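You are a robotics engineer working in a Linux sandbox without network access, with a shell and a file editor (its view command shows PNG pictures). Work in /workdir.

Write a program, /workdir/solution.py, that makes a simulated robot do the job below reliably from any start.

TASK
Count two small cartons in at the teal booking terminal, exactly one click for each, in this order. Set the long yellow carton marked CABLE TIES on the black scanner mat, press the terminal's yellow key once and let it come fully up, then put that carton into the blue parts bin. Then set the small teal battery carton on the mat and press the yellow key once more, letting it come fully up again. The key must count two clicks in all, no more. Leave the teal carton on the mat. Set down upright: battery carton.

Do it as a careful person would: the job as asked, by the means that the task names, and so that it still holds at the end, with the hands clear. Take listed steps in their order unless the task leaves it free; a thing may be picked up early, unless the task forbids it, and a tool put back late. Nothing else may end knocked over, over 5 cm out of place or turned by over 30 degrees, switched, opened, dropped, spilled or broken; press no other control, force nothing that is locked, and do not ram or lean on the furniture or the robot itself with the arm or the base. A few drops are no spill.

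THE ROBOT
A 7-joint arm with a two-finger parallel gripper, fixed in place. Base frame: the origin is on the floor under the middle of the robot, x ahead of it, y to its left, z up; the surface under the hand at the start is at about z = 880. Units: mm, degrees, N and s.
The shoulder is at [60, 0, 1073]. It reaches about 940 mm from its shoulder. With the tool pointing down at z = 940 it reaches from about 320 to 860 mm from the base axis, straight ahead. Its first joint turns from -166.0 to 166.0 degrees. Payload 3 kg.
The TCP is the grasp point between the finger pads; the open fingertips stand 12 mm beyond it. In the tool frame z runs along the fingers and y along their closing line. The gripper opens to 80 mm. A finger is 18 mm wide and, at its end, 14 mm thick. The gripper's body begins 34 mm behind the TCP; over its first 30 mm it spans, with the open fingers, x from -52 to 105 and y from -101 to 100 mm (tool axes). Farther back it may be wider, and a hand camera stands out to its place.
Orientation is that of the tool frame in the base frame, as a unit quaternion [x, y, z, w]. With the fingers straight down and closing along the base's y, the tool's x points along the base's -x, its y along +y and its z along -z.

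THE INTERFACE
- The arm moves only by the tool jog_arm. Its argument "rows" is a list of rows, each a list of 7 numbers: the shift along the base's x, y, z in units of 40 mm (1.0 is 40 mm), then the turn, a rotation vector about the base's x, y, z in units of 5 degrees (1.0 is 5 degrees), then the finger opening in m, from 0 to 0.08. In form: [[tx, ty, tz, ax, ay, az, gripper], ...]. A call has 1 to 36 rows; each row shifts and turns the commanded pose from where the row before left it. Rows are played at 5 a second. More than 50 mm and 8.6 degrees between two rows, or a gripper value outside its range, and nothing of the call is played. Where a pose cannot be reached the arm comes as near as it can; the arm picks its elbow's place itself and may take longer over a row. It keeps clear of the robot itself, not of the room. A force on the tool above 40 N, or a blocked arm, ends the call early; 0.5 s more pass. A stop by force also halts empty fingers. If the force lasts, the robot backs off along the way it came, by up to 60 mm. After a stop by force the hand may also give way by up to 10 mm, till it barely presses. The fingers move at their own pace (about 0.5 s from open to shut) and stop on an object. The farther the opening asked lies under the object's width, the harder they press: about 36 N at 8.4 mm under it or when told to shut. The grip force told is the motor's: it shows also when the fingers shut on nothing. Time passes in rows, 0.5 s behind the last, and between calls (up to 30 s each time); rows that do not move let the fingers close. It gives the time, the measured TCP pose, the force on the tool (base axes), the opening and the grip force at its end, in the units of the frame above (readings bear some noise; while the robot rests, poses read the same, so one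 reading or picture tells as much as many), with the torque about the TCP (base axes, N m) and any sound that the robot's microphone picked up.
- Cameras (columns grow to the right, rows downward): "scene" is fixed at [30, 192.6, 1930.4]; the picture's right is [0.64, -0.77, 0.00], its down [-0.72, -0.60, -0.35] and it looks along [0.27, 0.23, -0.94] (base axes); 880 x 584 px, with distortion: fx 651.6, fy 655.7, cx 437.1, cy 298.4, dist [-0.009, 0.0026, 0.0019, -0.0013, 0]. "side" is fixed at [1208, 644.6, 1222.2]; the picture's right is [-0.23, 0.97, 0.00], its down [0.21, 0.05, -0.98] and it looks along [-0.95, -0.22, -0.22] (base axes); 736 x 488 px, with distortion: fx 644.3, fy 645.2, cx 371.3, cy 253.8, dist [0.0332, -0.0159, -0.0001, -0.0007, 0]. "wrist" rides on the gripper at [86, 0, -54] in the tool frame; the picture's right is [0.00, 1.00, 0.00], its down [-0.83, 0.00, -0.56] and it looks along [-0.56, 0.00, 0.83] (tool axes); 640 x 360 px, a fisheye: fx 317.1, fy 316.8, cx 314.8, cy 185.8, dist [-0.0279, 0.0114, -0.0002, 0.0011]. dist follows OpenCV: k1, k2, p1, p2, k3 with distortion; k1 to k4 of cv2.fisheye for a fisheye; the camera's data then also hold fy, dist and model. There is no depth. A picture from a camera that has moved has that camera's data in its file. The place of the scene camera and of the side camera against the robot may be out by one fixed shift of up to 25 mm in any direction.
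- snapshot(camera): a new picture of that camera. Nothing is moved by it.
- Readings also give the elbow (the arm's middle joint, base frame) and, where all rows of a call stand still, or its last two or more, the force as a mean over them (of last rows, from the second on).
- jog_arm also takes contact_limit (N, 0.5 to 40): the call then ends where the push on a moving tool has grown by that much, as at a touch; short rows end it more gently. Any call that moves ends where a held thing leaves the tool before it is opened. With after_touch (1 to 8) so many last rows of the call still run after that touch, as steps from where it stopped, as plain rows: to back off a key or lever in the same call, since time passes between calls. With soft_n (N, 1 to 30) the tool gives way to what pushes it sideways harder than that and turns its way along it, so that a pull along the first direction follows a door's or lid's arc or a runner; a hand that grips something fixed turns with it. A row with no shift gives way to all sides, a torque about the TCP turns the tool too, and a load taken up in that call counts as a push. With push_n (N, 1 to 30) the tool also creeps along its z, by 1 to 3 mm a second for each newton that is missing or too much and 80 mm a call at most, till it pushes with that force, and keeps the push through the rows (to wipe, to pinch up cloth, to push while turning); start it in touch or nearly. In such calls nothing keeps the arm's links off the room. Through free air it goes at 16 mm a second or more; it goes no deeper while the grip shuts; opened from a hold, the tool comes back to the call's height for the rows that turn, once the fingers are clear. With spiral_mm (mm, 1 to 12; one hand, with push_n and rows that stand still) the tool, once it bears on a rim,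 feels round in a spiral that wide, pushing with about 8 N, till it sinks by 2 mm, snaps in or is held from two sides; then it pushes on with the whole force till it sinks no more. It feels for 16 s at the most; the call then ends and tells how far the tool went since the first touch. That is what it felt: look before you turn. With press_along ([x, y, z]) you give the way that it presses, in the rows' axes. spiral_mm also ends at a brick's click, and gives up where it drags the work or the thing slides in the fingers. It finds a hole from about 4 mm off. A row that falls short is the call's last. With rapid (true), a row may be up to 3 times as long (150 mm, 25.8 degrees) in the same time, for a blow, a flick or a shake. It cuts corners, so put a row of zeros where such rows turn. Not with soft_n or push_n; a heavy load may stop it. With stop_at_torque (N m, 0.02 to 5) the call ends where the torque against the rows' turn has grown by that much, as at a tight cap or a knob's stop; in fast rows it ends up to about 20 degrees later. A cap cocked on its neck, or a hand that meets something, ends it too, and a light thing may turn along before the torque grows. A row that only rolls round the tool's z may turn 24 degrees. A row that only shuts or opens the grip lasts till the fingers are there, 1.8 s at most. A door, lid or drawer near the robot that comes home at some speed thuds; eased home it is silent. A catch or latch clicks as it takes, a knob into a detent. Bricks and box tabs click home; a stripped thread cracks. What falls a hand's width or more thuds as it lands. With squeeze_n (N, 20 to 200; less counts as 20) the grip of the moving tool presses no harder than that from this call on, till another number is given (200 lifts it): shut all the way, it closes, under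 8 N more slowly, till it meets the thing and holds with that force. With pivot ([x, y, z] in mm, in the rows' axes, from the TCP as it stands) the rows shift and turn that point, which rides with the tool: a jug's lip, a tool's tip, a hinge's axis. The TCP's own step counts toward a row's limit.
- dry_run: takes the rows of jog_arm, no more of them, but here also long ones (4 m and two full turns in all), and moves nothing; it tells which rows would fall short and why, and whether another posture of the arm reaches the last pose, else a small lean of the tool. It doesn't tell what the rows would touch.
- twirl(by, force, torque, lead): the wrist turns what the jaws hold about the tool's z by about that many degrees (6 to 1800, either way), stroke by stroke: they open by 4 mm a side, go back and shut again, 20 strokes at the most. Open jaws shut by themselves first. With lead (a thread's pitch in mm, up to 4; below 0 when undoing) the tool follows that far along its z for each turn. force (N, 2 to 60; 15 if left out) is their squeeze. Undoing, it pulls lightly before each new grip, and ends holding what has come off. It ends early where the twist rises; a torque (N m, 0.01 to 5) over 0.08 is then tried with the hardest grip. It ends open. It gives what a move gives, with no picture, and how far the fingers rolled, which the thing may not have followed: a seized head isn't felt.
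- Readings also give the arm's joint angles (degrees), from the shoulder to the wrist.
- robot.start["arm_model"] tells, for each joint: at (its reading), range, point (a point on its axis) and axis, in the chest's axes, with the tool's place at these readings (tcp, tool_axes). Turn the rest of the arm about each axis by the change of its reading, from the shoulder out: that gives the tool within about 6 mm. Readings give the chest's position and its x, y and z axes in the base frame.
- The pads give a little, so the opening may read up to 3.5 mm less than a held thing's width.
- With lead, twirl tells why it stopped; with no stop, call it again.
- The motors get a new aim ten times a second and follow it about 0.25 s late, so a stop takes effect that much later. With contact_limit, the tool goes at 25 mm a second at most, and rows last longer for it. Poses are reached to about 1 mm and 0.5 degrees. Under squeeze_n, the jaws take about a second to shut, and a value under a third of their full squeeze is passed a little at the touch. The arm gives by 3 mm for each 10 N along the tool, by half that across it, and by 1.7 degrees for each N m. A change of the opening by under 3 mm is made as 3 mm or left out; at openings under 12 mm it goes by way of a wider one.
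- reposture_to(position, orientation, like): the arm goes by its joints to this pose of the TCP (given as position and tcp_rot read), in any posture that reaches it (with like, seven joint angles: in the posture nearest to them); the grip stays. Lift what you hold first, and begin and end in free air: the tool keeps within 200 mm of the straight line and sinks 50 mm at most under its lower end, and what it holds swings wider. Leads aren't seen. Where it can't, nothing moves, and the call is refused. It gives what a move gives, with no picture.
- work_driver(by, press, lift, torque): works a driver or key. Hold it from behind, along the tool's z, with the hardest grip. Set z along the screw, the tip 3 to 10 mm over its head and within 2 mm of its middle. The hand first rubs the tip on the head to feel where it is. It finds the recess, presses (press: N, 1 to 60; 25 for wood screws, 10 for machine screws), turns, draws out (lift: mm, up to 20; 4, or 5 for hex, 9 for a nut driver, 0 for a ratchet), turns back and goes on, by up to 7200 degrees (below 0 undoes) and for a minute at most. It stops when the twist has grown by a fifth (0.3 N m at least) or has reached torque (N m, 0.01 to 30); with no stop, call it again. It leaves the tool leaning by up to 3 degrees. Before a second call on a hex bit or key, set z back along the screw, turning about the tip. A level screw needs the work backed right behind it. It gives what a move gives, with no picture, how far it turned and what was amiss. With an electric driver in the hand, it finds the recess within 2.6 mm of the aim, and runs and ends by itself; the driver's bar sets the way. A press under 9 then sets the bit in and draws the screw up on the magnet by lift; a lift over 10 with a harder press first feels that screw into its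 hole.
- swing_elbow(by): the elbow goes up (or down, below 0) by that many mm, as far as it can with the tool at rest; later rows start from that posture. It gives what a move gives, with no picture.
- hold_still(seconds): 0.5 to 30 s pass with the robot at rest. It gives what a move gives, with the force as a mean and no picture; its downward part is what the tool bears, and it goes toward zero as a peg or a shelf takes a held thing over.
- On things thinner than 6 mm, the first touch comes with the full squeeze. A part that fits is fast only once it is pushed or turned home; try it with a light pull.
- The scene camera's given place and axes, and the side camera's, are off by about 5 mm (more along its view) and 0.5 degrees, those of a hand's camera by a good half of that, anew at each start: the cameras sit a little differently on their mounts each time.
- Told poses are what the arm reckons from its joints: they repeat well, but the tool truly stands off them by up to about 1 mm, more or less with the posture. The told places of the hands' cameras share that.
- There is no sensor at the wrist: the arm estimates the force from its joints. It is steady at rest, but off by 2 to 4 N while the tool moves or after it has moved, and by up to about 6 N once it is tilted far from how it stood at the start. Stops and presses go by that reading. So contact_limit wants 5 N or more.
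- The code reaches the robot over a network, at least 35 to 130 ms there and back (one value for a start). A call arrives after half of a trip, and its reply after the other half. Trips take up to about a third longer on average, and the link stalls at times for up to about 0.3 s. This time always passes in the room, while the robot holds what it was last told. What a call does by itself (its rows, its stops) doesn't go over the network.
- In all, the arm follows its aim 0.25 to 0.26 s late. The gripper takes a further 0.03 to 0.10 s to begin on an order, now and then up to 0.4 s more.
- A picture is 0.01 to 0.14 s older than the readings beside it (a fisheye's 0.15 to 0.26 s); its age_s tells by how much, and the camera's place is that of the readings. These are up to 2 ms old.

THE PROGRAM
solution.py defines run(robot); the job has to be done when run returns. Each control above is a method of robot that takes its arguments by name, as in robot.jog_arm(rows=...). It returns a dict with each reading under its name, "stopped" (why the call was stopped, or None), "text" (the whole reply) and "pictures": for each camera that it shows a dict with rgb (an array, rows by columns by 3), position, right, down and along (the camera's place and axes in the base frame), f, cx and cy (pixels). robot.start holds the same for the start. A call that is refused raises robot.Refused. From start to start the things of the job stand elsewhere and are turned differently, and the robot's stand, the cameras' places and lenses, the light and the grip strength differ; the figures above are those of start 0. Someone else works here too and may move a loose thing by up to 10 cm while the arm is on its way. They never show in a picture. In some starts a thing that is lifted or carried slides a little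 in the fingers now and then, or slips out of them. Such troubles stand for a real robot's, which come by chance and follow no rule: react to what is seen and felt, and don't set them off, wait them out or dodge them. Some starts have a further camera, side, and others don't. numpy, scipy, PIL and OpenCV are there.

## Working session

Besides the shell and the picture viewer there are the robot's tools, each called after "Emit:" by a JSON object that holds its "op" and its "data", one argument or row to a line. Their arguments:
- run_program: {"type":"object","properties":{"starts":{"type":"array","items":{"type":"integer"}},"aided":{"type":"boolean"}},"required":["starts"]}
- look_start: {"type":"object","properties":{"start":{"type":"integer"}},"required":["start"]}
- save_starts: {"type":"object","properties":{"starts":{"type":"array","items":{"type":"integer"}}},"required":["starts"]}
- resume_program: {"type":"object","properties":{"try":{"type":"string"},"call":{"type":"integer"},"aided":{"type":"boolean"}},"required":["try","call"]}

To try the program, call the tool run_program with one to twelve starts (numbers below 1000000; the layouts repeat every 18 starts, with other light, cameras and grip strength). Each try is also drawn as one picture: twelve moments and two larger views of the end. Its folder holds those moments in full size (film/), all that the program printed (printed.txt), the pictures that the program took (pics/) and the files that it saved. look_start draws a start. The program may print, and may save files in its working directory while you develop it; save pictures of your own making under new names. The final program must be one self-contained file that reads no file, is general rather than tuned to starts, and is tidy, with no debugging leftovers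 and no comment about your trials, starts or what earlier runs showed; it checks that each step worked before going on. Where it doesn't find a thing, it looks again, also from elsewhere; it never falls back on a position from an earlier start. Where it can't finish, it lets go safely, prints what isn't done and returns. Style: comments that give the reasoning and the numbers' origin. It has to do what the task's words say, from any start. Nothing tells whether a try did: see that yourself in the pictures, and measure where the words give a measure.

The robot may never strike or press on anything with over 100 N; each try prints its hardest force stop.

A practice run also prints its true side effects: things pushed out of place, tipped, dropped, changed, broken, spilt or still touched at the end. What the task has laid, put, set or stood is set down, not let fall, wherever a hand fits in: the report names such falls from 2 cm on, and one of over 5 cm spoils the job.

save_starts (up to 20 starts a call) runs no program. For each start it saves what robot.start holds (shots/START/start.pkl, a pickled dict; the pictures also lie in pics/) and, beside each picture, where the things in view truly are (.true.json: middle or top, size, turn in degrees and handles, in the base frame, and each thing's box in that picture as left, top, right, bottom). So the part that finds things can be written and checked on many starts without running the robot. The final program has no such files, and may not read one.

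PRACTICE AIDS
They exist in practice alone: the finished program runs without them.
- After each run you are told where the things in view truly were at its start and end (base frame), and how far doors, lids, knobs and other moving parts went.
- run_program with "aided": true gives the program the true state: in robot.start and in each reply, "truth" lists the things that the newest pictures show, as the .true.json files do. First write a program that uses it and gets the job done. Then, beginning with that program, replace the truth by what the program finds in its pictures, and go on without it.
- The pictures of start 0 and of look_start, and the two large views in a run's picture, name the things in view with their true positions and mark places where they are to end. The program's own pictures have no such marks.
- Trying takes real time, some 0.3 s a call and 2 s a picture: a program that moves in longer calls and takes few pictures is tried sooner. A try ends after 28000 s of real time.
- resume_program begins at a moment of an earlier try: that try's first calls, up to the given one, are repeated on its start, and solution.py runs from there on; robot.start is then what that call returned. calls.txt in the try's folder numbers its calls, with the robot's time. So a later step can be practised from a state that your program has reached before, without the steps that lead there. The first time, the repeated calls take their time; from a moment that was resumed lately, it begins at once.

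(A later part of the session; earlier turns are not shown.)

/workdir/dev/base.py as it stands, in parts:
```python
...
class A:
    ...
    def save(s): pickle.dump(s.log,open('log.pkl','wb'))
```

```bash
cd /workdir; sed -n 268,365p src/d_job.py
```

```text
        def judge(look):
            if overreach(look.pose):
                return np.inf
            return tightness(self.room.clearance([look.pose], self.hand_opening(), self.arm.load), 12, 25)

        self.arm.go(*self.choose(options, judge, "to look from")[1])
        self.arm.raise_elbow()

    def look_around(self, name):
        """Seek a thing that is not where it was: from here, and from further places till there
        is a clear sight of it.  Near its last place the search is the more thorough."""
        regions = [(SHOULDER, 1100)]
        if name in self.things:
            regions.append((self.things[name].middle(), 160))
        fits = []
        for swing in (None, 0, 30, -30, 60, -60):
            with contextlib.suppress(Hindered):
                if swing is not None:
                    self.stand_back(swing)
                for view, region in itertools.product((self.hand_view(), self.scene_view()), regions):
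                    fits += filter(None, [self.find(view, name, *region)])
            if any(fit.score > 0.7 for fit in fits):
                break
        if not fits:
            raise GiveUp(f"{LABELS[name]} is not to be found")
        self.things[name] = max(fits, key=lambda fit: fit.score)

    def inspect(self, name, heading=None, distance=180):
        """Measure a thing from close by.  From 180 a whole carton fills a third of the picture."""
        for _ in range(4):
            target, fit = self.things[name].frame.p, None
            with contextlib.suppress(Hindered):  # a place that is out of all reach was a false sight
                self.go_to_look(target, inward(target) if heading is None else heading, distance)
                fit = self.find(self.hand_view(), name, target, 130)
            if not fit:
                self.look_around(name)
                continue
            self.things[name] = fit
            if length(fit.frame.p - target) < 35:  # else it was seen askance or in part
                return
        raise Hindered(f"{LABELS[name]} cannot be made out")

    def confirm(self, name, view):
        """Check that a thing still stands where it was measured, and give its place.  A leaning
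        hand sees it end on, and may misjudge it by 6; so only a very clear fit corrects that."""
        known = self.things[name]
        fit = refine(view, known)
        if fit.score < 0.45 or fit.frame.gap_to(known.frame) > 12:
            self.things[name] = self.find(view, name, known.middle(), 130) or known
            raise Hindered(f"{LABELS[name]} is not where it was")
        return fit if fit.score > 0.9 else known

    def check_load(self, view):
        """See how the carton sits in the fingers now; tell whether it has slid or swung by more
        than the 2 mm by which it settles on being lifted."""
        first_view, as_gripped = self.first_sight
        fit = follow_print(first_view, view.moved(self.arm.pose.inverse()), as_gripped)
        slid = fit.score > 0.65 and fit.frame.gap_to(self.arm.load.frame) > 3
        if slid:
            self.arm.load = fit
        return slid

    def check_bin(self, view):
        """See from just above the bin that it has not been moved.  Past the load a fit is good
        to 5 only, and a poor one tells nothing unless the bin shows clearly better elsewhere."""
        known = self.things["bin"]
        fit = refine(view, known)
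        if fit.score < SEEN:
            other = self.find(view, "bin", known.middle(), 130)
            fit = other if other and other.score > fit.score + 0.15 else known
        if length(fit.frame.p - known.frame.p) > 7:
            self.things["bin"] = fit
            raise Hindered("the parts bin is not where it was")

    # -- Picking and putting --------------------------------------------------------------------

    def best_bin_spot(self, load):
        return cheapest(bin_spots(self.things["bin"], load), lambda spot: self.judge_bin_spot(spot, load))

    def judge_bin_spot(self, spot, load):
        return self.judge_approach(spot, load, least=1, ample=5)

    def bin_grips(self, model):
        """The best few (cost, grip, onward poses) with which the carton can go into the bin.  Only
        the fingers' thin ends fit in there, so they are shallow; a far bin also calls for a lean."""
        best_spot = functools.lru_cache(None)(lambda grip: self.best_bin_spot(Thing(model, grip.inverse())))
        options = grips(model, range(0, 41, 5), (0, 0.5, 1), (5, 3))
        best = list(itertools.islice(ranked(options, lambda grip: best_spot(grip)[0]), 4))
        return [(cost - best[0][0], grip, best_spot(grip)[1][:2]) for cost, grip in best]

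    def plan_grip(self, name, for_bin):
        """The best grip on the carton as it stands.  If none of those for the bin can be had, a
        plain one serves to set the carton on the mat more handily.  At 16 deep the pads lie
        wholly on the card.  A far carton that lies across the reach takes a rolled hand; at
        over 20 degrees the lower finger would meet the bench."""
        carton = self.things[name]
        plain = grips(carton.model, range(-30, 31, 10), (0, 0.5, -0.5, 1, -1), (16, 10, 5))
        rolled = grips(carton.model, (0, 15, -15), (0, 1, -1), (8, 4), (10, -10, 15, -15, 20, -20))
```

```bash
cd /workdir; cat src/b_see.py
```

```text
# ---------------------------------------------------------------------------------------------
# Seeing
# ---------------------------------------------------------------------------------------------

# Ranges of hue (degrees), saturation and value.  They are wide enough for a colour cast of some
# 12 degrees; the wood (saturation up to 0.52) stays under the cartons' yellow (0.65 and more).
COLOURS = {
    "yellow": ((36, 68), (0.60, 1), (0.18, 1)),
    "key": ((36, 68), (0.38, 1), (0.35, 1)),
    "green": ((85, 138), (0.40, 1), (0.15, 1)),
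    "teal": ((146, 197), (0.30, 1), (0.10, 1)),
    "blue": ((204, 236), (0.42, 1), (0.08, 1)),
    "wood": ((15, 65), (0.12, 0.6), (0.25, 1)),
    "black": ((0, 360), (0, 0.33), (0, 0.42)),
}
FISHEYE_RIM = 325  # px from the middle; beyond it the hand camera's picture is dark
SLIDES = (0, 1, 5)  # of x, y, z and the turns about them: how a standing thing can move
IN_GRIP = (0, 2, 4)  # and a carton between the pads, in the tool frame: along them, and swinging


class View:
    """One picture with its camera."""

    def __init__(self, picture):
        self.camera = picture
        self.origin = np.array(picture["position"], float)
        self.axes = np.array([picture["right"], picture["down"], picture["along"]], float)
        self.rgb = cv2.GaussianBlur(np.asarray(picture["rgb"], np.float32) / 255, (0, 0), 0.8)
        self.hsv = cv2.cvtColor(self.rgb, cv2.COLOR_RGB2HSV)
        self.masks = {}
        self.clear = np.ones(self.rgb.shape[:2], np.float32)  # 0 where the picture tells nothing
        if picture.get("model") == "fisheye":
            rows, columns = np.indices(self.clear.shape)
            self.clear[np.hypot(columns - picture["cx"], rows - picture["cy"]) > FISHEYE_RIM] = 0

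    def moved(self, motion):
        """This view, with the camera's told place corrected by a motion in the base frame."""
        view = copy.copy(self)
        view.origin, view.axes = motion(self.origin), self.axes @ motion.R.T
        return view

    def project(self, points):
        """Pixel (column, row) of each point, by OpenCV's two lens models."""
        camera, k = self.camera, self.camera.get("dist", np.zeros(5))
        x, y, z = np.moveaxis((points - self.origin) @ self.axes.T, -1, 0)
        if camera.get("model") == "fisheye":
            radius = np.hypot(x, y) + 1e-9
            angle = np.minimum(np.arctan2(radius, z), 1.6)
            s = angle ** 2
            scale = angle * (1 + s * (k[0] + s * (k[1] + s * (k[2] + s * k[3])))) / radius
            a, b = x * scale, y * scale
        else:
            x, y = x / np.maximum(z, 1), y / np.maximum(z, 1)
            s = np.minimum(x * x + y * y, 1.5)  # farther out the polynomial would fold back
            scale = 1 + s * (k[0] + s * (k[1] + s * k[4]))
            a = x * scale + 2 * k[2] * x * y + k[3] * (s + 2 * x * x)
            b = y * scale + k[2] * (s + 2 * y * y) + 2 * k[3] * x * y
        return np.stack([camera["f"] * a + camera["cx"],
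                         camera.get("fy", camera["f"]) * b + camera["cy"]], axis=-1)

    def pixels_per_mm(self, points):
        return self.camera["f"] / np.linalg.norm(points - self.origin, axis=-1)

    def mask(self, colour):
        if colour not in self.masks:
            low, high = np.array(COLOURS[colour], float).T
            self.masks[colour] = (cv2.inRange(self.hsv, low, high + 1e-3) > 0).astype(np.float32)
        return self.masks[colour]

    def without(self, solids, border=4):
        """This view, with the picture left out of account where the (frame, solid) pairs show."""
        covered = np.zeros(self.clear.shape, np.uint8)
        for frame, solid in solids:
            pixels = np.clip(self.project(frame(solid.wire)), -5000, 5000).astype(np.int32)
            cv2.fillConvexPoly(covered, cv2.convexHull(pixels), 1)
        covered = cv2.dilate(covered, np.ones((2 * border + 1,) * 2, np.uint8))
        rest = copy.copy(self)
        rest.clear = self.clear * (1 - covered)
        return rest

    def share(self, colour, points):
        """The share of the points (last axis but one) in view that show the colour, and of
        all the points the share that is in view."""
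        pixels = self.project(points)
        clear = sample(self.clear, pixels)
        hits = (sample(self.mask(colour), pixels) * clear).sum(axis=-1)
        return hits / np.maximum(clear.sum(axis=-1), 1e-6), clear.mean(axis=-1)


def sample(image, pixels):
    """The image between its pixels; 0 outside it."""
    return ndimage.map_coordinates(image, [pixels[..., 1], pixels[..., 0]], order=1)


def outline(view, model, samples, places, axes):
    """For many poses at once: the edge samples' pixels, their outward normals in the picture,
    and their weights.  Only those on the outline count, between a face seen and a face turned
    away, and little where print may reach the edge."""
    points, directions, faces = samples
    eyes = np.einsum("ni,nij->nj", view.origin - places, axes)
    facing = eyes @ model.shape.normals.T > model.shape.offsets
    on_outline = facing[:, faces[:, 0]] != facing[:, faces[:, 1]]

    def pixels_of(local):
        return view.project(local @ axes.transpose(0, 2, 1) + places[:, None])

    pixels = pixels_of(points)
    along = pixels_of(points + directions) - pixels
    normals = along[..., ::-1] * (1, -1) / (np.linalg.norm(along, axis=-1, keepdims=True) + 1e-9)
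    outward = pixels - pixels_of(points + 0.02 * (model.shape.corners.mean(axis=0) - points))
    normals *= np.sign((normals * outward).sum(axis=-1, keepdims=True))
    return pixels, normals, on_outline * model.trust(points)


def rate(view, model, samples, places, axes, slack):
    """Score poses from 0 to 1: the model's colour has to end within `slack` mm of its outline,
    and its top has to show.  What is out of view counts as half borne out."""
    pixels, normals, weights = outline(view, model, samples, places, axes)
    probe = normals * np.maximum(slack * view.pixels_per_mm(places), 2.5)[:, None, None]
    mask = view.mask(model.colour)
    inside = np.max([sample(mask, pixels - depth * probe) for depth in (0.3, 1, 1.7)], axis=0)
    ground = view.mask(model.ground) if model.ground else 1 - mask
    clear = sample(view.clear, pixels + probe) * sample(view.clear, pixels - probe)
    borne_out = inside * sample(ground, pixels + probe) * clear + 0.4 * (1 - clear)
    edges = (borne_out * weights).sum(axis=1) / np.maximum(weights.sum(axis=1), 1)
    colour, points = model.face
    face, in_view = view.share(colour, points @ axes.transpose(0, 2, 1) + places[:, None])
    # Print and contents cover up to 0.4 of a top; a mere glimpse of it tells nothing.
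    return edges * np.where(in_view < 0.25, 1, np.minimum(0.3 + face / 0.6 * 0.7, 1))


def edge_offsets(view, model, pixels, normals, reach):
    """How far out along each normal the model's colour ends (px), and how distinct that is."""
    steps = np.arange(-reach - 2, reach + 2.1, 0.5)
    line = pixels[:, None] + steps[None, :, None] * normals[:, None]
    mask = sample(view.mask(model.colour), line)
    drop = np.maximum(mask[:, :-8] + mask[:, 2:-6] - mask[:, 6:-2] - mask[:, 8:], 0) / 2
    clear = sample(view.clear, line)
    drop *= (clear[:, :-8] > 0.99) & (clear[:, 8:] > 0.99)
    # A threshold only says which edge is meant; the steepest change of colour says where it is.
    rgb = np.stack([sample(view.rgb[..., channel], line) for channel in range(3)], axis=-1)
    change = np.linalg.norm(rgb[:, 5:-3] - rgb[:, 3:-5], axis=-1)
    # Where the colour comes back farther out, the edge is most likely one of the print.
    beyond = np.maximum.accumulate(mask[:, :7:-1], axis=1)[:, ::-1]
    steps = steps[4:-4]
    merit = np.minimum(drop, 0.5) * change * (1 - 0.8 * beyond) / (1 + (steps / reach) ** 2)
    best = np.argmax(merit, axis=1)
    return steps[best], drop[np.arange(len(best)), best]


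def nudge(amounts, freedoms):
    """A small motion, by so many mm and degrees in each of the freedoms."""
    motion = np.zeros(6)
    motion[list(freedoms)] = amounts
    return Frame(motion[:3], Rotation.from_rotvec(motion[3:], degrees=True).as_matrix())


class Misfit:
    """For points on a thing's outline: how far outside them the edge in the picture lies, in mm
    and within `slack`, and how much each counts."""

    def __init__(self, view, thing, slack):
        model, frame = thing.model, thing.frame
        pixels, normals, weights = (
            part[0] for part in outline(view, model, model.dense, frame.p[None], frame.R[None]))
        self.view, self.points = view, frame(model.dense[0])[weights > 0]
        self.pixels, normals, weights = (part[weights > 0] for part in (pixels, normals, weights))
        # From close by, a thing's near end shows several times as large as its far end.
        self.scale = view.pixels_per_mm(thing.middle())
        nearness = view.pixels_per_mm(self.points)[:, None] / self.scale
        offsets, distinct = edge_offsets(view, model, self.pixels, normals * nearness,
                                         max(slack * self.scale, 3))
        self.offsets, self.weights = offsets / self.scale, weights * (distinct > 0.3)
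        self.outward = normals / nearness / self.scale

    def effect(self, frame, freedoms):
        """How far out the points would go if they moved with the frame by 1 in each freedom."""
        local = frame.inverse()(self.points)
        shifts = [self.view.project((frame @ nudge(one, freedoms))(local)) - self.pixels
                  for one in np.eye(len(freedoms))]
        return (np.array(shifts) * self.outward).sum(axis=-1).T


DAMPING = 0.03  # holds still a freedom about which the pictures say nothing


def reweighted(effect, offsets, weights, tolerance, amounts):
    """Improve the amounts of the freedoms (columns of `effect`) that explain the offsets, with
    little regard to those that stay more than the tolerance off."""
    for _ in range(4):
        weighted = effect.T * weights / (1 + ((offsets - effect @ amounts) / tolerance) ** 2) ** 2
        amounts = np.linalg.solve(weighted @ effect + DAMPING * np.eye(len(amounts)), weighted @ offsets)
    return amounts


def consensus(effect, offsets, weights, tolerance):
    """The amounts that explain most of the offsets.  Edges of print and of neighbouring things
    may mislead the first guess, so guesses from a few samples each compete first."""
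    count, freedoms = effect.shape
    if weights.sum() < 1:
        return np.zeros(freedoms)
    drawn = np.random.default_rng(0).choice(count, (120, freedoms + 1), p=weights / weights.sum())
    rows = effect[drawn].transpose(0, 2, 1)
    guesses = np.linalg.solve(rows @ effect[drawn] + DAMPING * np.eye(freedoms),
                              rows @ offsets[drawn][..., None])[..., 0]
    support = 1 / (1 + ((offsets - guesses @ effect.T) / tolerance) ** 2) @ weights
    best = guesses[np.argmax(support - 0.01 * (guesses ** 2).sum(axis=1))]
    return reweighted(effect, offsets, weights, tolerance, best)


def refine(view, thing, slack=None):
    """Slide and turn the standing thing till its outline lies on the picture's edges."""
    model, frame = thing.model, thing.frame
    for share in (1, 1, 0.5, 0.3):
        misfit = Misfit(view, Thing(model, frame), share * (slack or 1.6 * model.step))
        tolerance = max(1, 1.5 / misfit.scale)  # the models hold to 1 mm, an edge's place to 1.5 px
        amounts = consensus(misfit.effect(frame, SLIDES), misfit.offsets, misfit.weights, tolerance)
        frame = frame @ nudge(amounts, SLIDES)
    score = rate(view, model, model.dense, frame.p[None], frame.R[None], 2.0)[0]
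    return Thing(model, frame, score)


def calibrate(sightings, things):
    """How the hand camera truly sits, as a motion of its told place in the tool frame.

    `sightings` are (tool pose, view) from different sides.  A camera that is off its told place
    sees the same fixed things at different places, so its error and their places can be solved
    for together.  The things are moved to those places.
    """
    mount = Frame()
    for slack in (14, 14, 8, 5, 4):  # the camera is out by some 5, which may show double
        effects, misfits = [], []
        for (pose, view), (number, thing) in itertools.product(sightings, enumerate(things)):
            misfit = Misfit(view.moved(pose @ mount @ pose.inverse()), thing, slack)
            effect = np.zeros((len(misfit.points), 6 + 3 * len(things)))
            effect[:, :6] = -misfit.effect(pose @ mount, range(6))
            effect[:, 6 + 3 * number:9 + 3 * number] = misfit.effect(thing.frame, SLIDES)
            effects.append(effect)
            misfits.append(misfit)
        amounts = reweighted(np.vstack(effects), np.concatenate([misfit.offsets for misfit in misfits]),
                             np.concatenate([misfit.weights for misfit in misfits]), slack / 2.5,
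                             np.zeros(6 + 3 * len(things)))
        mount = mount @ nudge(amounts[:6], range(6))
        for thing, slides in zip(things, amounts[6:].reshape(-1, 3)):
            thing.frame = thing.frame @ nudge(slides, SLIDES)
    return mount


def busyness(view, blur):
    """How much fine detail there is round each pixel.  Print shows in it; light and shade hardly do."""
    grey = np.log(view.rgb.mean(axis=-1) + 0.05)
    return cv2.GaussianBlur(np.abs(grey - cv2.GaussianBlur(grey, (0, 0), 2)), (0, 0), blur)


def correlation(first, second, weights):
    """From -1 to 1, along the last axis."""
    total = np.maximum(weights.sum(axis=-1, keepdims=True), 1)
    a, b = ((values - (values * weights).sum(axis=-1, keepdims=True) / total) * weights
            for values in (first, second))
    return (a * b).sum(axis=-1) / np.sqrt((a * a).sum(axis=-1) * (b * b).sum(axis=-1) + 1e-9)


def follow_print(before, now, carton):
    """Where a held carton has got to between two views, all in the tool frame.  Its outline
    changes little as it swings, so this goes by the print on its top and its near end."""
    long, wide, high = carton.model.size
    near_end = np.sign(carton.frame.R[0, 0]) * long / 2
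    motion = Frame()
    # First up to 18 mm and 32 degrees, in steps that the blur (px) bridges; then within one step.
    for blur, spacing, step, reach in ((5, 2.5, (3, 3, 4), (6, 6, 8)), (2, 1.5, (1, 1, 1.3), (3, 3, 3))):
        profile = ([(x, 0) for x in np.arange(1 - long / 2, long / 2, spacing)]
                   + [(near_end, z) for z in np.arange(2 - high, 0, spacing)])
        points = carton.frame([(x, y, z) for x, z in profile
                               for y in np.arange(3 - wide / 2, wide / 2 - 2.9, spacing)])
        points = points[sample(before.clear, before.project(points)) > 0.99]
        pattern = sample(busyness(before, blur), before.project(points))
        amounts = step * np.array(list(itertools.product(*(range(-n, n + 1) for n in reach))))
        motions = [motion @ nudge(amount, IN_GRIP) for amount in amounts]
        pixels = now.project(np.array([tried(points) for tried in motions]))
        in_view = sample(now.clear, pixels)
        scores = correlation(pattern, sample(busyness(now, blur), pixels), in_view)
        scores *= in_view.mean(axis=1) ** 0.5
        best = np.argmax(scores - 0.002 * np.linalg.norm(amounts, axis=1))  # of equals, the least motion
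        motion = motions[best]
    return Thing(carton.model, motion @ carton.frame, scores[best])


def search(view, model, floor, around, radius):
    """The best fit of the model standing on `floor` within `radius` of a point, or None."""
    span = np.arange(-radius, radius + 1, model.step)
    grid = np.stack(np.meshgrid(span, span), axis=-1).reshape(-1, 2)
    grid = grid[np.linalg.norm(grid, axis=1) <= radius] + around[:2]
    places = np.column_stack([grid, np.full(len(grid), floor + model.height)])
    places = places[sample(view.clear, view.project(places)) > 0.5]
    hint = np.ones(len(places))
    for colour, spread in model.cues:
        hint = np.minimum(hint, view.share(colour, places[:, None] + ring(spread))[0])
    likeliest = np.argsort(-hint)[:700]  # several times the grid points that a thing covers
    places = places[likeliest[hint[likeliest] > 0.35]]
    if not len(places):
        return None
    starts = []
    for yaw in model.yaws:
        axes = turn("z", yaw)
        scores = rate(view, model, model.sparse, places, np.tile(axes, (len(places), 1, 1)), model.step)
        starts.append(Thing(model, Frame(places[np.argmax(scores)], axes), scores.max()))
    starts.sort(key=lambda start: -start.score)
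    best = max((refine(view, start) for start in starts[:5]), key=lambda fit: fit.score)
    about_face = Thing(model, best.frame @ Frame(R=turn("z", 180)))  # the bin looks much alike so
    return max(best, refine(view, best), refine(view, about_face), key=lambda fit: fit.score)
```

View /workdir/runs/038_start1001/film.png

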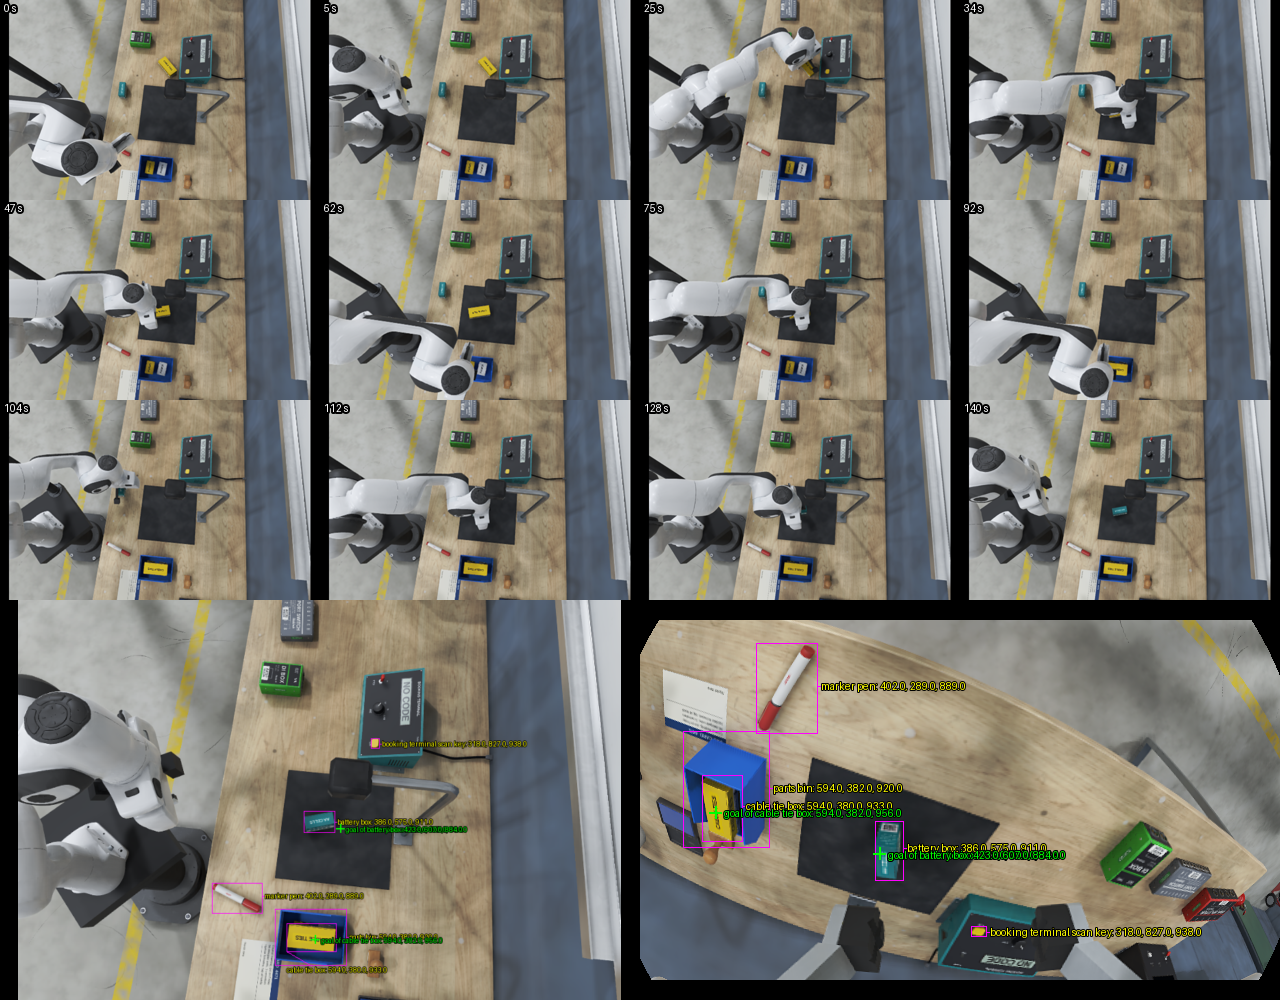

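```bash
cd /workdir; python3 - <<'E'
from PIL import Image
names=['086','089','095','102','107','110','114','119','126']
im=Image.new('RGB',(640*3,360*3))
for i,n in enumerate(names):
    im.paste(Image.open(f'runs/038_start1001/pics/{n}_wrist.png'),((i%3)*640,(i//3)*360))
im.save('v/m1001.png')
E
grep -n "CELLS\|class Model\|def carton_model\|TIES" src/a_geom.py; cat src/a_geom.py | sed -n 1,400p
```

```text
149:class Model:
183:def carton_model(colour, long, wide, high):
236:TIES = [carton_model("yellow", *size) for size in ((110, 50, 40), (110, 40, 50), (50, 40, 110))]
237:CELLS = [carton_model("teal", *size) for size in ((75, 32, 54), (75, 54, 32), (54, 32, 75))]
243:MODELS = {"mat": [MAT], "terminal": [TERMINAL], "bin": [BIN], "ties": TIES, "cells": CELLS,
"""Count two cartons in at the booking terminal, with one click of its key for each.

Every thing of the job has a measured solid model.  Its place is found by laying the model's
outline on the colour edges of a picture: roughly with the scene camera, and exactly with the
hand camera just before the hand acts on it.  Hand poses and routes are picked from candidates
that the arm can reach and that keep hand, wrist and load clear of those models.  Whatever ends
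in a touch is done slowly and under a contact limit.

Units are mm, degrees and N; places are in the base frame unless a comment names another.
"""

import collections
import contextlib
import copy
import functools
import heapq
import itertools

import cv2
import numpy as np
from scipy import ndimage
from scipy.spatial.transform import Rotation


class GiveUp(Exception):
    """The job cannot go on; the text says why."""


class Hindered(Exception):
    """A step did not go as planned, and may be tried again after a new look."""


class Slipped(Exception):
    """The carton has left the fingers."""


# ---------------------------------------------------------------------------------------------
# Geometry
# ---------------------------------------------------------------------------------------------

UP = np.array([0.0, 0.0, 1.0])
DOWNWARD = np.diag([1.0, -1.0, -1.0])  # tool axes with the fingers down and the camera along +x


def turn(axis, degrees):
    return Rotation.from_euler(axis, degrees, degrees=True).as_matrix()


def length(vector):
    return float(np.linalg.norm(vector))


def unit(vector):
    return vector / max(length(vector), 1e-9)


def bearing(vector):
    return float(np.degrees(np.arctan2(vector[1], vector[0])))


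def ring(radius, count=8):
    angles = np.arange(count) * 2 * np.pi / count
    return radius * np.stack([np.cos(angles), np.sin(angles), np.zeros(count)], axis=1)


class Frame:
    """A rigid pose: origin p and axes R.  Calling it maps its own points into the parent."""

    def __init__(self, p=(0, 0, 0), R=np.eye(3)):
        self.p, self.R = np.array(p, float), np.array(R, float)

    def __call__(self, points):
        return np.asarray(points, float) @ self.R.T + self.p

    def __matmul__(self, other):
        return Frame(self(other.p), self.R @ other.R)

    def inverse(self):
        return Frame(-self.p @ self.R, self.R.T)

    def moved(self, shift):
        return Frame(self.p + shift, self.R)

    def turn_to(self, other):
        """The rotation vector, in degrees about the base axes, from this pose to the other."""
        return Rotation.from_matrix(other.R @ self.R.T).as_rotvec(degrees=True)

    def gap_to(self, other):
        """How far two poses differ; a degree counts as 1 mm, its arc at a carton's end."""
        return max(length(other.p - self.p), length(self.turn_to(other)))


class Prism:
    """A convex solid: an anticlockwise profile in (y, z), drawn out along x."""

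    def __init__(self, x_range, profile):
        profile = np.array(profile, float)
        count = len(profile)
        near, far = (np.column_stack([np.full(count, float(x)), profile]) for x in x_range)
        sides = np.roll(profile, -1, axis=0) - profile
        self.corners = np.vstack([near, far])
        self.normals = np.array([unit(np.array([0, dz, -dy])) for dy, dz in sides]
                                + [(-1, 0, 0), (1, 0, 0)])
        self.offsets = (self.corners @ self.normals.T).max(axis=0)
        self.edges = []  # both ends of each edge, and the two faces that meet in it
        for i in range(count):
            j = (i + 1) % count
            self.edges += [(near[i], near[j], i, count), (far[i], far[j], i, count + 1),
                           (near[j], far[j], i, j)]
        # At 6 mm spacing a 3 mm bin wall cannot pass between two points unnoticed.
        self.wire = np.vstack([np.linspace(a, b, int(length(b - a) / 6) + 2)
                               for a, b, _, _ in self.edges])

    def distance(self, points):
        """Distance of the points from the solid, negative inside it."""
        over = points @ self.normals.T - self.offsets
        return np.linalg.norm(np.maximum(over, 0), axis=-1) + np.minimum(over.max(axis=-1), 0)

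    def edge_samples(self, spacing):
        """Evenly spread points on the edges, with each one's direction and two faces."""
        points, directions, faces = [], [], []
        for a, b, first, second in self.edges:
            count = int(round(length(b - a) / spacing))
            points += [a + (b - a) * (k + 0.5) / count for k in range(count)]
            directions += [unit(b - a)] * count
            faces += [(first, second)] * count
        return np.array(points), np.array(directions), np.array(faces)


def block(x_range, y_range, z_range):
    (y0, y1), (z0, z1) = y_range, z_range
    return Prism(x_range, [(y0, z0), (y1, z0), (y1, z1), (y0, z1)])


def patch(x_half, y_half):
    """A grid of points on a level rectangle round the origin."""
    return np.array([(x, y, 0.0) for x in np.linspace(-x_half, x_half, 7)
                     for y in np.linspace(-y_half, y_half, 4)])


# ---------------------------------------------------------------------------------------------
# The things.  Their sizes are measured on the equipment; their places never are assumed.
# ---------------------------------------------------------------------------------------------

BENCH = 880.0  # the working surface, as the robot's description gives it
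MAT_HALF, MAT_THICKNESS = 150.0, 4.0


class Model:
    """What a thing looks like and what room it takes.  The origin is on its top.

    shape, colour: the solid whose outline shows in that colour against `ground`.
    cues: (colour, radius) rings round the origin, a quick test of where it may stand at all.
    face: (colour, points) on its top, which tell it from a mere outline.
    step, yaws: the grid of the search.  solids: what the arm has to keep clear of.
    trust: for points on the shape's edges, how surely the colour ends there (0 to 1).
    """

    def __init__(self, shape, colour, cues, face, step, yaws, solids=None, ground=None,
                 trust=lambda points: 1.0):
        self.shape, self.colour, self.cues, self.face = shape, colour, cues, face
        self.step, self.yaws, self.ground, self.trust = step, yaws, ground, trust
        self.solids = solids or [shape]
        self.size = np.ptp(shape.corners, axis=0)
        self.height = -shape.corners[:, 2].min()
        girth = self.size[0] + self.size[1]
        self.sparse, self.dense = shape.edge_samples(girth / 9), shape.edge_samples(girth / 50)


class Thing:
    """A model at a place.  `score` (0 to 1) tells how well a picture bore that out."""

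    def __init__(self, model, frame, score=0.0):
        self.model, self.frame, self.score = model, frame, score

    def corners(self):
        return self.frame(self.model.shape.corners)

    def middle(self):
        return self.corners().mean(axis=0)


def carton_model(colour, long, wide, high):
    """The lower half of a carton bears labels and lies in shadow, so its edges count for less."""
    shape = block((-long / 2, long / 2), (-wide / 2, wide / 2), (-high, 0))
    return Model(shape, colour, [(colour, wide / 2 - 5)], (colour, patch(long / 2 - 6, wide / 2 - 5)),
                 step=5, yaws=range(0, 180, 10),
                 trust=lambda points: np.where(points[:, 2] > -0.45 * high, 1, 0.2))


# The scanner's head (70 x 75, 395 to 440 over the mat's middle) hangs on a boom from a post
# behind the mat; all three are taken a little larger here.  The mat's y points to the post.
MAT = Model(
    block((-MAT_HALF, MAT_HALF), (-MAT_HALF, MAT_HALF), (-MAT_THICKNESS, 0)), "black",
    [("black", 60), ("black", 115)], ("black", patch(130, 130)), step=12, yaws=range(0, 90, 5),
    solids=[block((-38, 38), (-45, 50), (386, 450)), block((-15, 15), (50, 200), (380, 450)),
            block((-32, 32), (152, 212), (-MAT_THICKNESS, 450))],
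    ground="wood")

# The terminal is a desk of 260 x 160 whose panel rises from 40 to 100 toward +y.  Its origin is
# the middle of the key's cap, which stands 7 out of the panel.
PANEL_SLOPE = 20.5
PANEL = Frame(R=turn("x", PANEL_SLOPE))  # z stands out of the panel, against the key's travel
DESK = Prism((-220, 40), [(-38, -62), (122, -62), (122, 38), (-38, -22)])


def control(x_range, y_range, top):
    """The room that a control takes on the panel, in the panel's axes."""
    (y0, y1), foot = y_range, -7
    return Prism(x_range, PANEL([(0, y0, foot), (0, y1, foot), (0, y1, top), (0, y0, top)])[:, 1:])


TERMINAL = Model(
    DESK, "teal", [("key", 4), ("black", 26)],
    ("black", PANEL(patch(110, 35) + (-90, 12, -7))), step=6, yaws=range(0, 360, 3),
    # Key, mode dial and power switch; the last two are taken 10 higher, for the key's stroke.
    solids=[DESK, control((-16, 16), (-14, 14), 0), control((-124, -76), (-22, 28), 22),
            control((-208, -172), (-20, 32), 36)])

# The bin is 110 x 160 x 80 with walls of 3; toward +y its sides slope down to a low front.  The
# two boxes of fuses in it leave no room beside them, so a carton comes to rest on their tops.
BIN_PROFILE = [(-80, -80), (80, -80), (80, -40), (42, 0), (-80, 0)]
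BIN = Model(
    Prism((-55, 55), BIN_PROFILE), "blue", [("blue", 58)],
    ("blue", np.vstack([patch(50, 75)[:4], patch(50, 75)[-4:]])),
    step=8, yaws=range(0, 360, 8),
    # The bin is open: no edge runs across it where the slope begins.
    trust=lambda points: 1.0 - np.isclose(points[:, 1:], BIN_PROFILE[3]).all(axis=1),
    # From above its ends look alike, so the arm takes all four walls to be of full height.
    solids=[block(x, y, (-80, 0)) for x, y in (((-55, -52), (-80, 80)), ((52, 55), (-80, 80)),
                                               ((-55, 55), (-80, -77)), ((-55, 55), (77, 80)))])
BIN_INSIDE = (52, 77)  # half of its width and length
BIN_CONTENTS = BENCH + 33  # a floor of 3 and boxes of 30

# Each carton as it should stand, then as it may lie after a fall: on its side, on its end.
TIES = [carton_model("yellow", *size) for size in ((110, 50, 40), (110, 40, 50), (50, 40, 110))]
CELLS = [carton_model("teal", *size) for size in ((75, 32, 54), (75, 54, 32), (54, 32, 75))]

# A green box with a black top lies near the cartons.  It is no part of the job, only in the way.
DEVICE = Model(block((-40, 40), (-60, 60), (-50, 0)), "green", [("green", 42)], ("black", patch(30, 50)),
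               step=8, yaws=range(0, 180, 10))

MODELS = {"mat": [MAT], "terminal": [TERMINAL], "bin": [BIN], "ties": TIES, "cells": CELLS,
          "device": [DEVICE]}
# The bin holds a yellow box and the terminal is teal: their pixels say nothing about a carton.
LOOKALIKE = {"ties": "bin", "cells": "terminal"}
```

View /workdir/v/m1001.png

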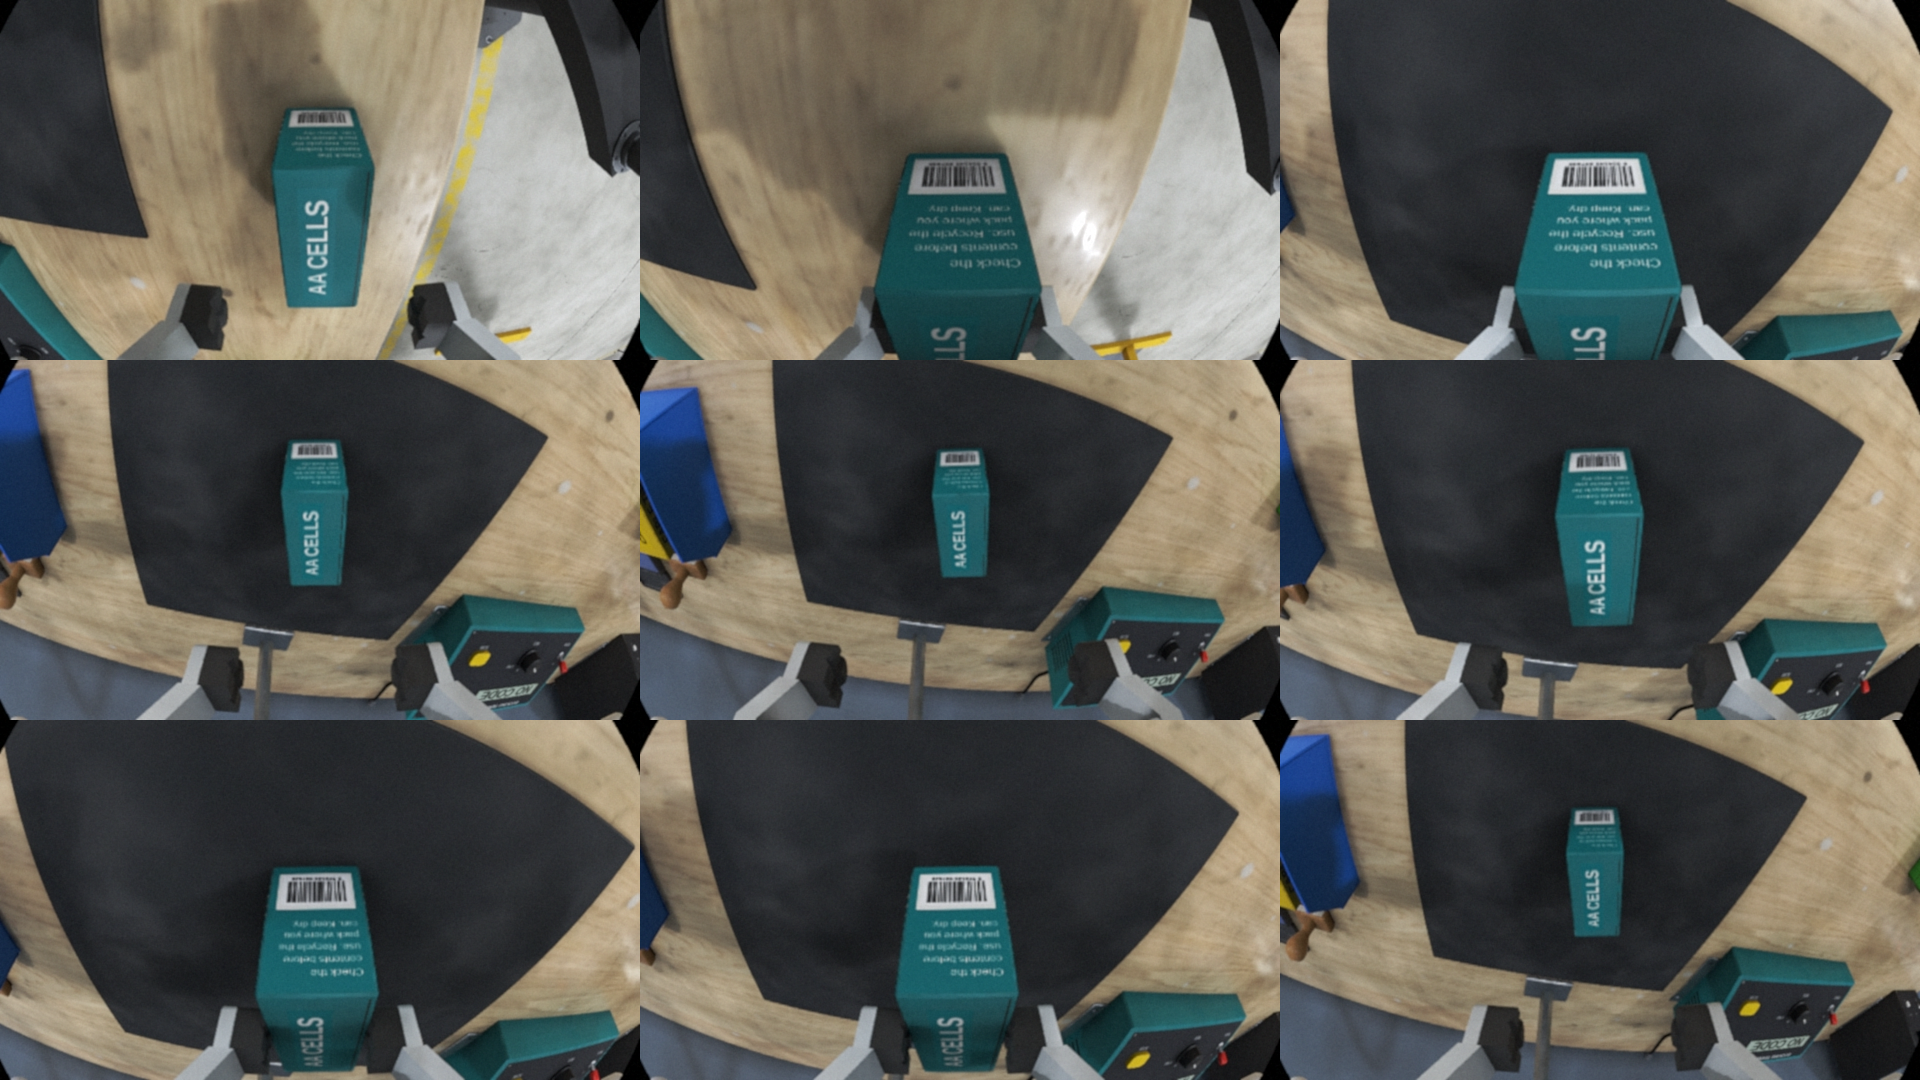

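```bash
cd /workdir; cat runs/038_start1001/pics/102_wrist.json; cat dev/lg.py; ls dev; cat runs/038_start1001/calls.txt | sed -n 95,135p | cut -c1-200
```

```text
{"position": [323.0, 459.8, 1062.6], "right": [-0.8684, 0.4958, 0.0008], "down": [0.3423, 0.5981, 0.7247], "along": [0.3588, 0.6296, -0.6891], "f": 317.1, "cx": 314.8, "cy": 185.8, "fy": 316.8, "dist": [-0.0279, 0.0114, -0.0002, 0.0011], "model": "fisheye", "age_s": 0.175}"""lg.py RUN[:START] i j k ... | a-b : logged pictures with the fits drawn"""
import sys,pickle,glob
from cam import np,cv2
exec(''.join(open(f'/workdir/src/{n}.py').read() for n in('a_geom','b_see','c_move','d_job')))
def log(run):
    r,_,s=str(run).partition(':')
    return pickle.load(open(glob.glob(f'/workdir/runs/{int(r):03d}_start{s or "*"}/log.pkl')[0],'rb'))
def pic(e,i,extra=()):
    v=View(e['pic']);im=cv2.cvtColor(np.asarray(e['pic']['rgb']),cv2.COLOR_RGB2BGR).copy()
    for f in [Thing(MODELS[mi[0]][mi[1]],Frame(p,R),s) for k,mi,p,R,s in e['fits']]+list(extra):
        px,_,w=(a[0] for a in outline(v,f.model,f.model.dense,f.frame.p[None],f.frame.R[None]))
        for q in px[w>0]: cv2.circle(im,(int(q[0]),int(q[1])),1,(0,0,255),-1)
    im=cv2.resize(im,(640,360)) if im.shape[1]!=640 else im
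    cv2.putText(im,f"#{i} t{e['t']:.0f} "+' '.join(f'{f[0]}:{f[4]:.2f}' for f in e['fits']),(4,18),0,.6,(255,0,255),2);return im
def sheet(T,cols=3,out='/workdir/v/a.png'):
    while len(T)%cols:T.append(np.zeros_like(T[0]))
    im=np.vstack([np.hstack(T[i:i+cols]) for i in range(0,len(T),cols)]);k=min(1,1500/im.shape[1])
    cv2.imwrite(out,cv2.resize(im,None,fx=k,fy=k,interpolation=cv2.INTER_AREA))
if __name__=='__main__':
    T=[]
    for a in sys.argv[1:]:
        if ':' in a: L=log(a); continue
        for i in (range(int(a.split('-')[0]),int(a.split('-')[1])+1) if '-' in a else [int(a)]): T.append(pic(L[i],i))
    sheet(T,2 if len(T)<=4 else 3 if len(T)<=12 else 4)
base.py
build.sh
cam.py
col.py
dg.py
e1.py
e2.py
ed.py
fake.py
far.py
fk.py
g1.py
g2.py
g3.py
lg.py
mont.py
ov.py
pairs.py
plan.py
show.py
sum.sh
sw.py
t8.py
tb.py
tb2.py
tp.py
95 126.2 s jog_arm
96 126.3 s snapshot
97 127.5 s jog_arm
98 127.5 s snapshot
99 127.8 s dry_run
100 128.7 s jog_arm
101 128.8 s snapshot
102 132.8 s jog_arm
103 133.8 s jog_arm
104 134.9 s jog_arm
105 135.0 s dry_run
106 136.3 s jog_arm
107 136.4 s snapshot
108 136.8 s dry_run
109 140.0 s jog_arm
```

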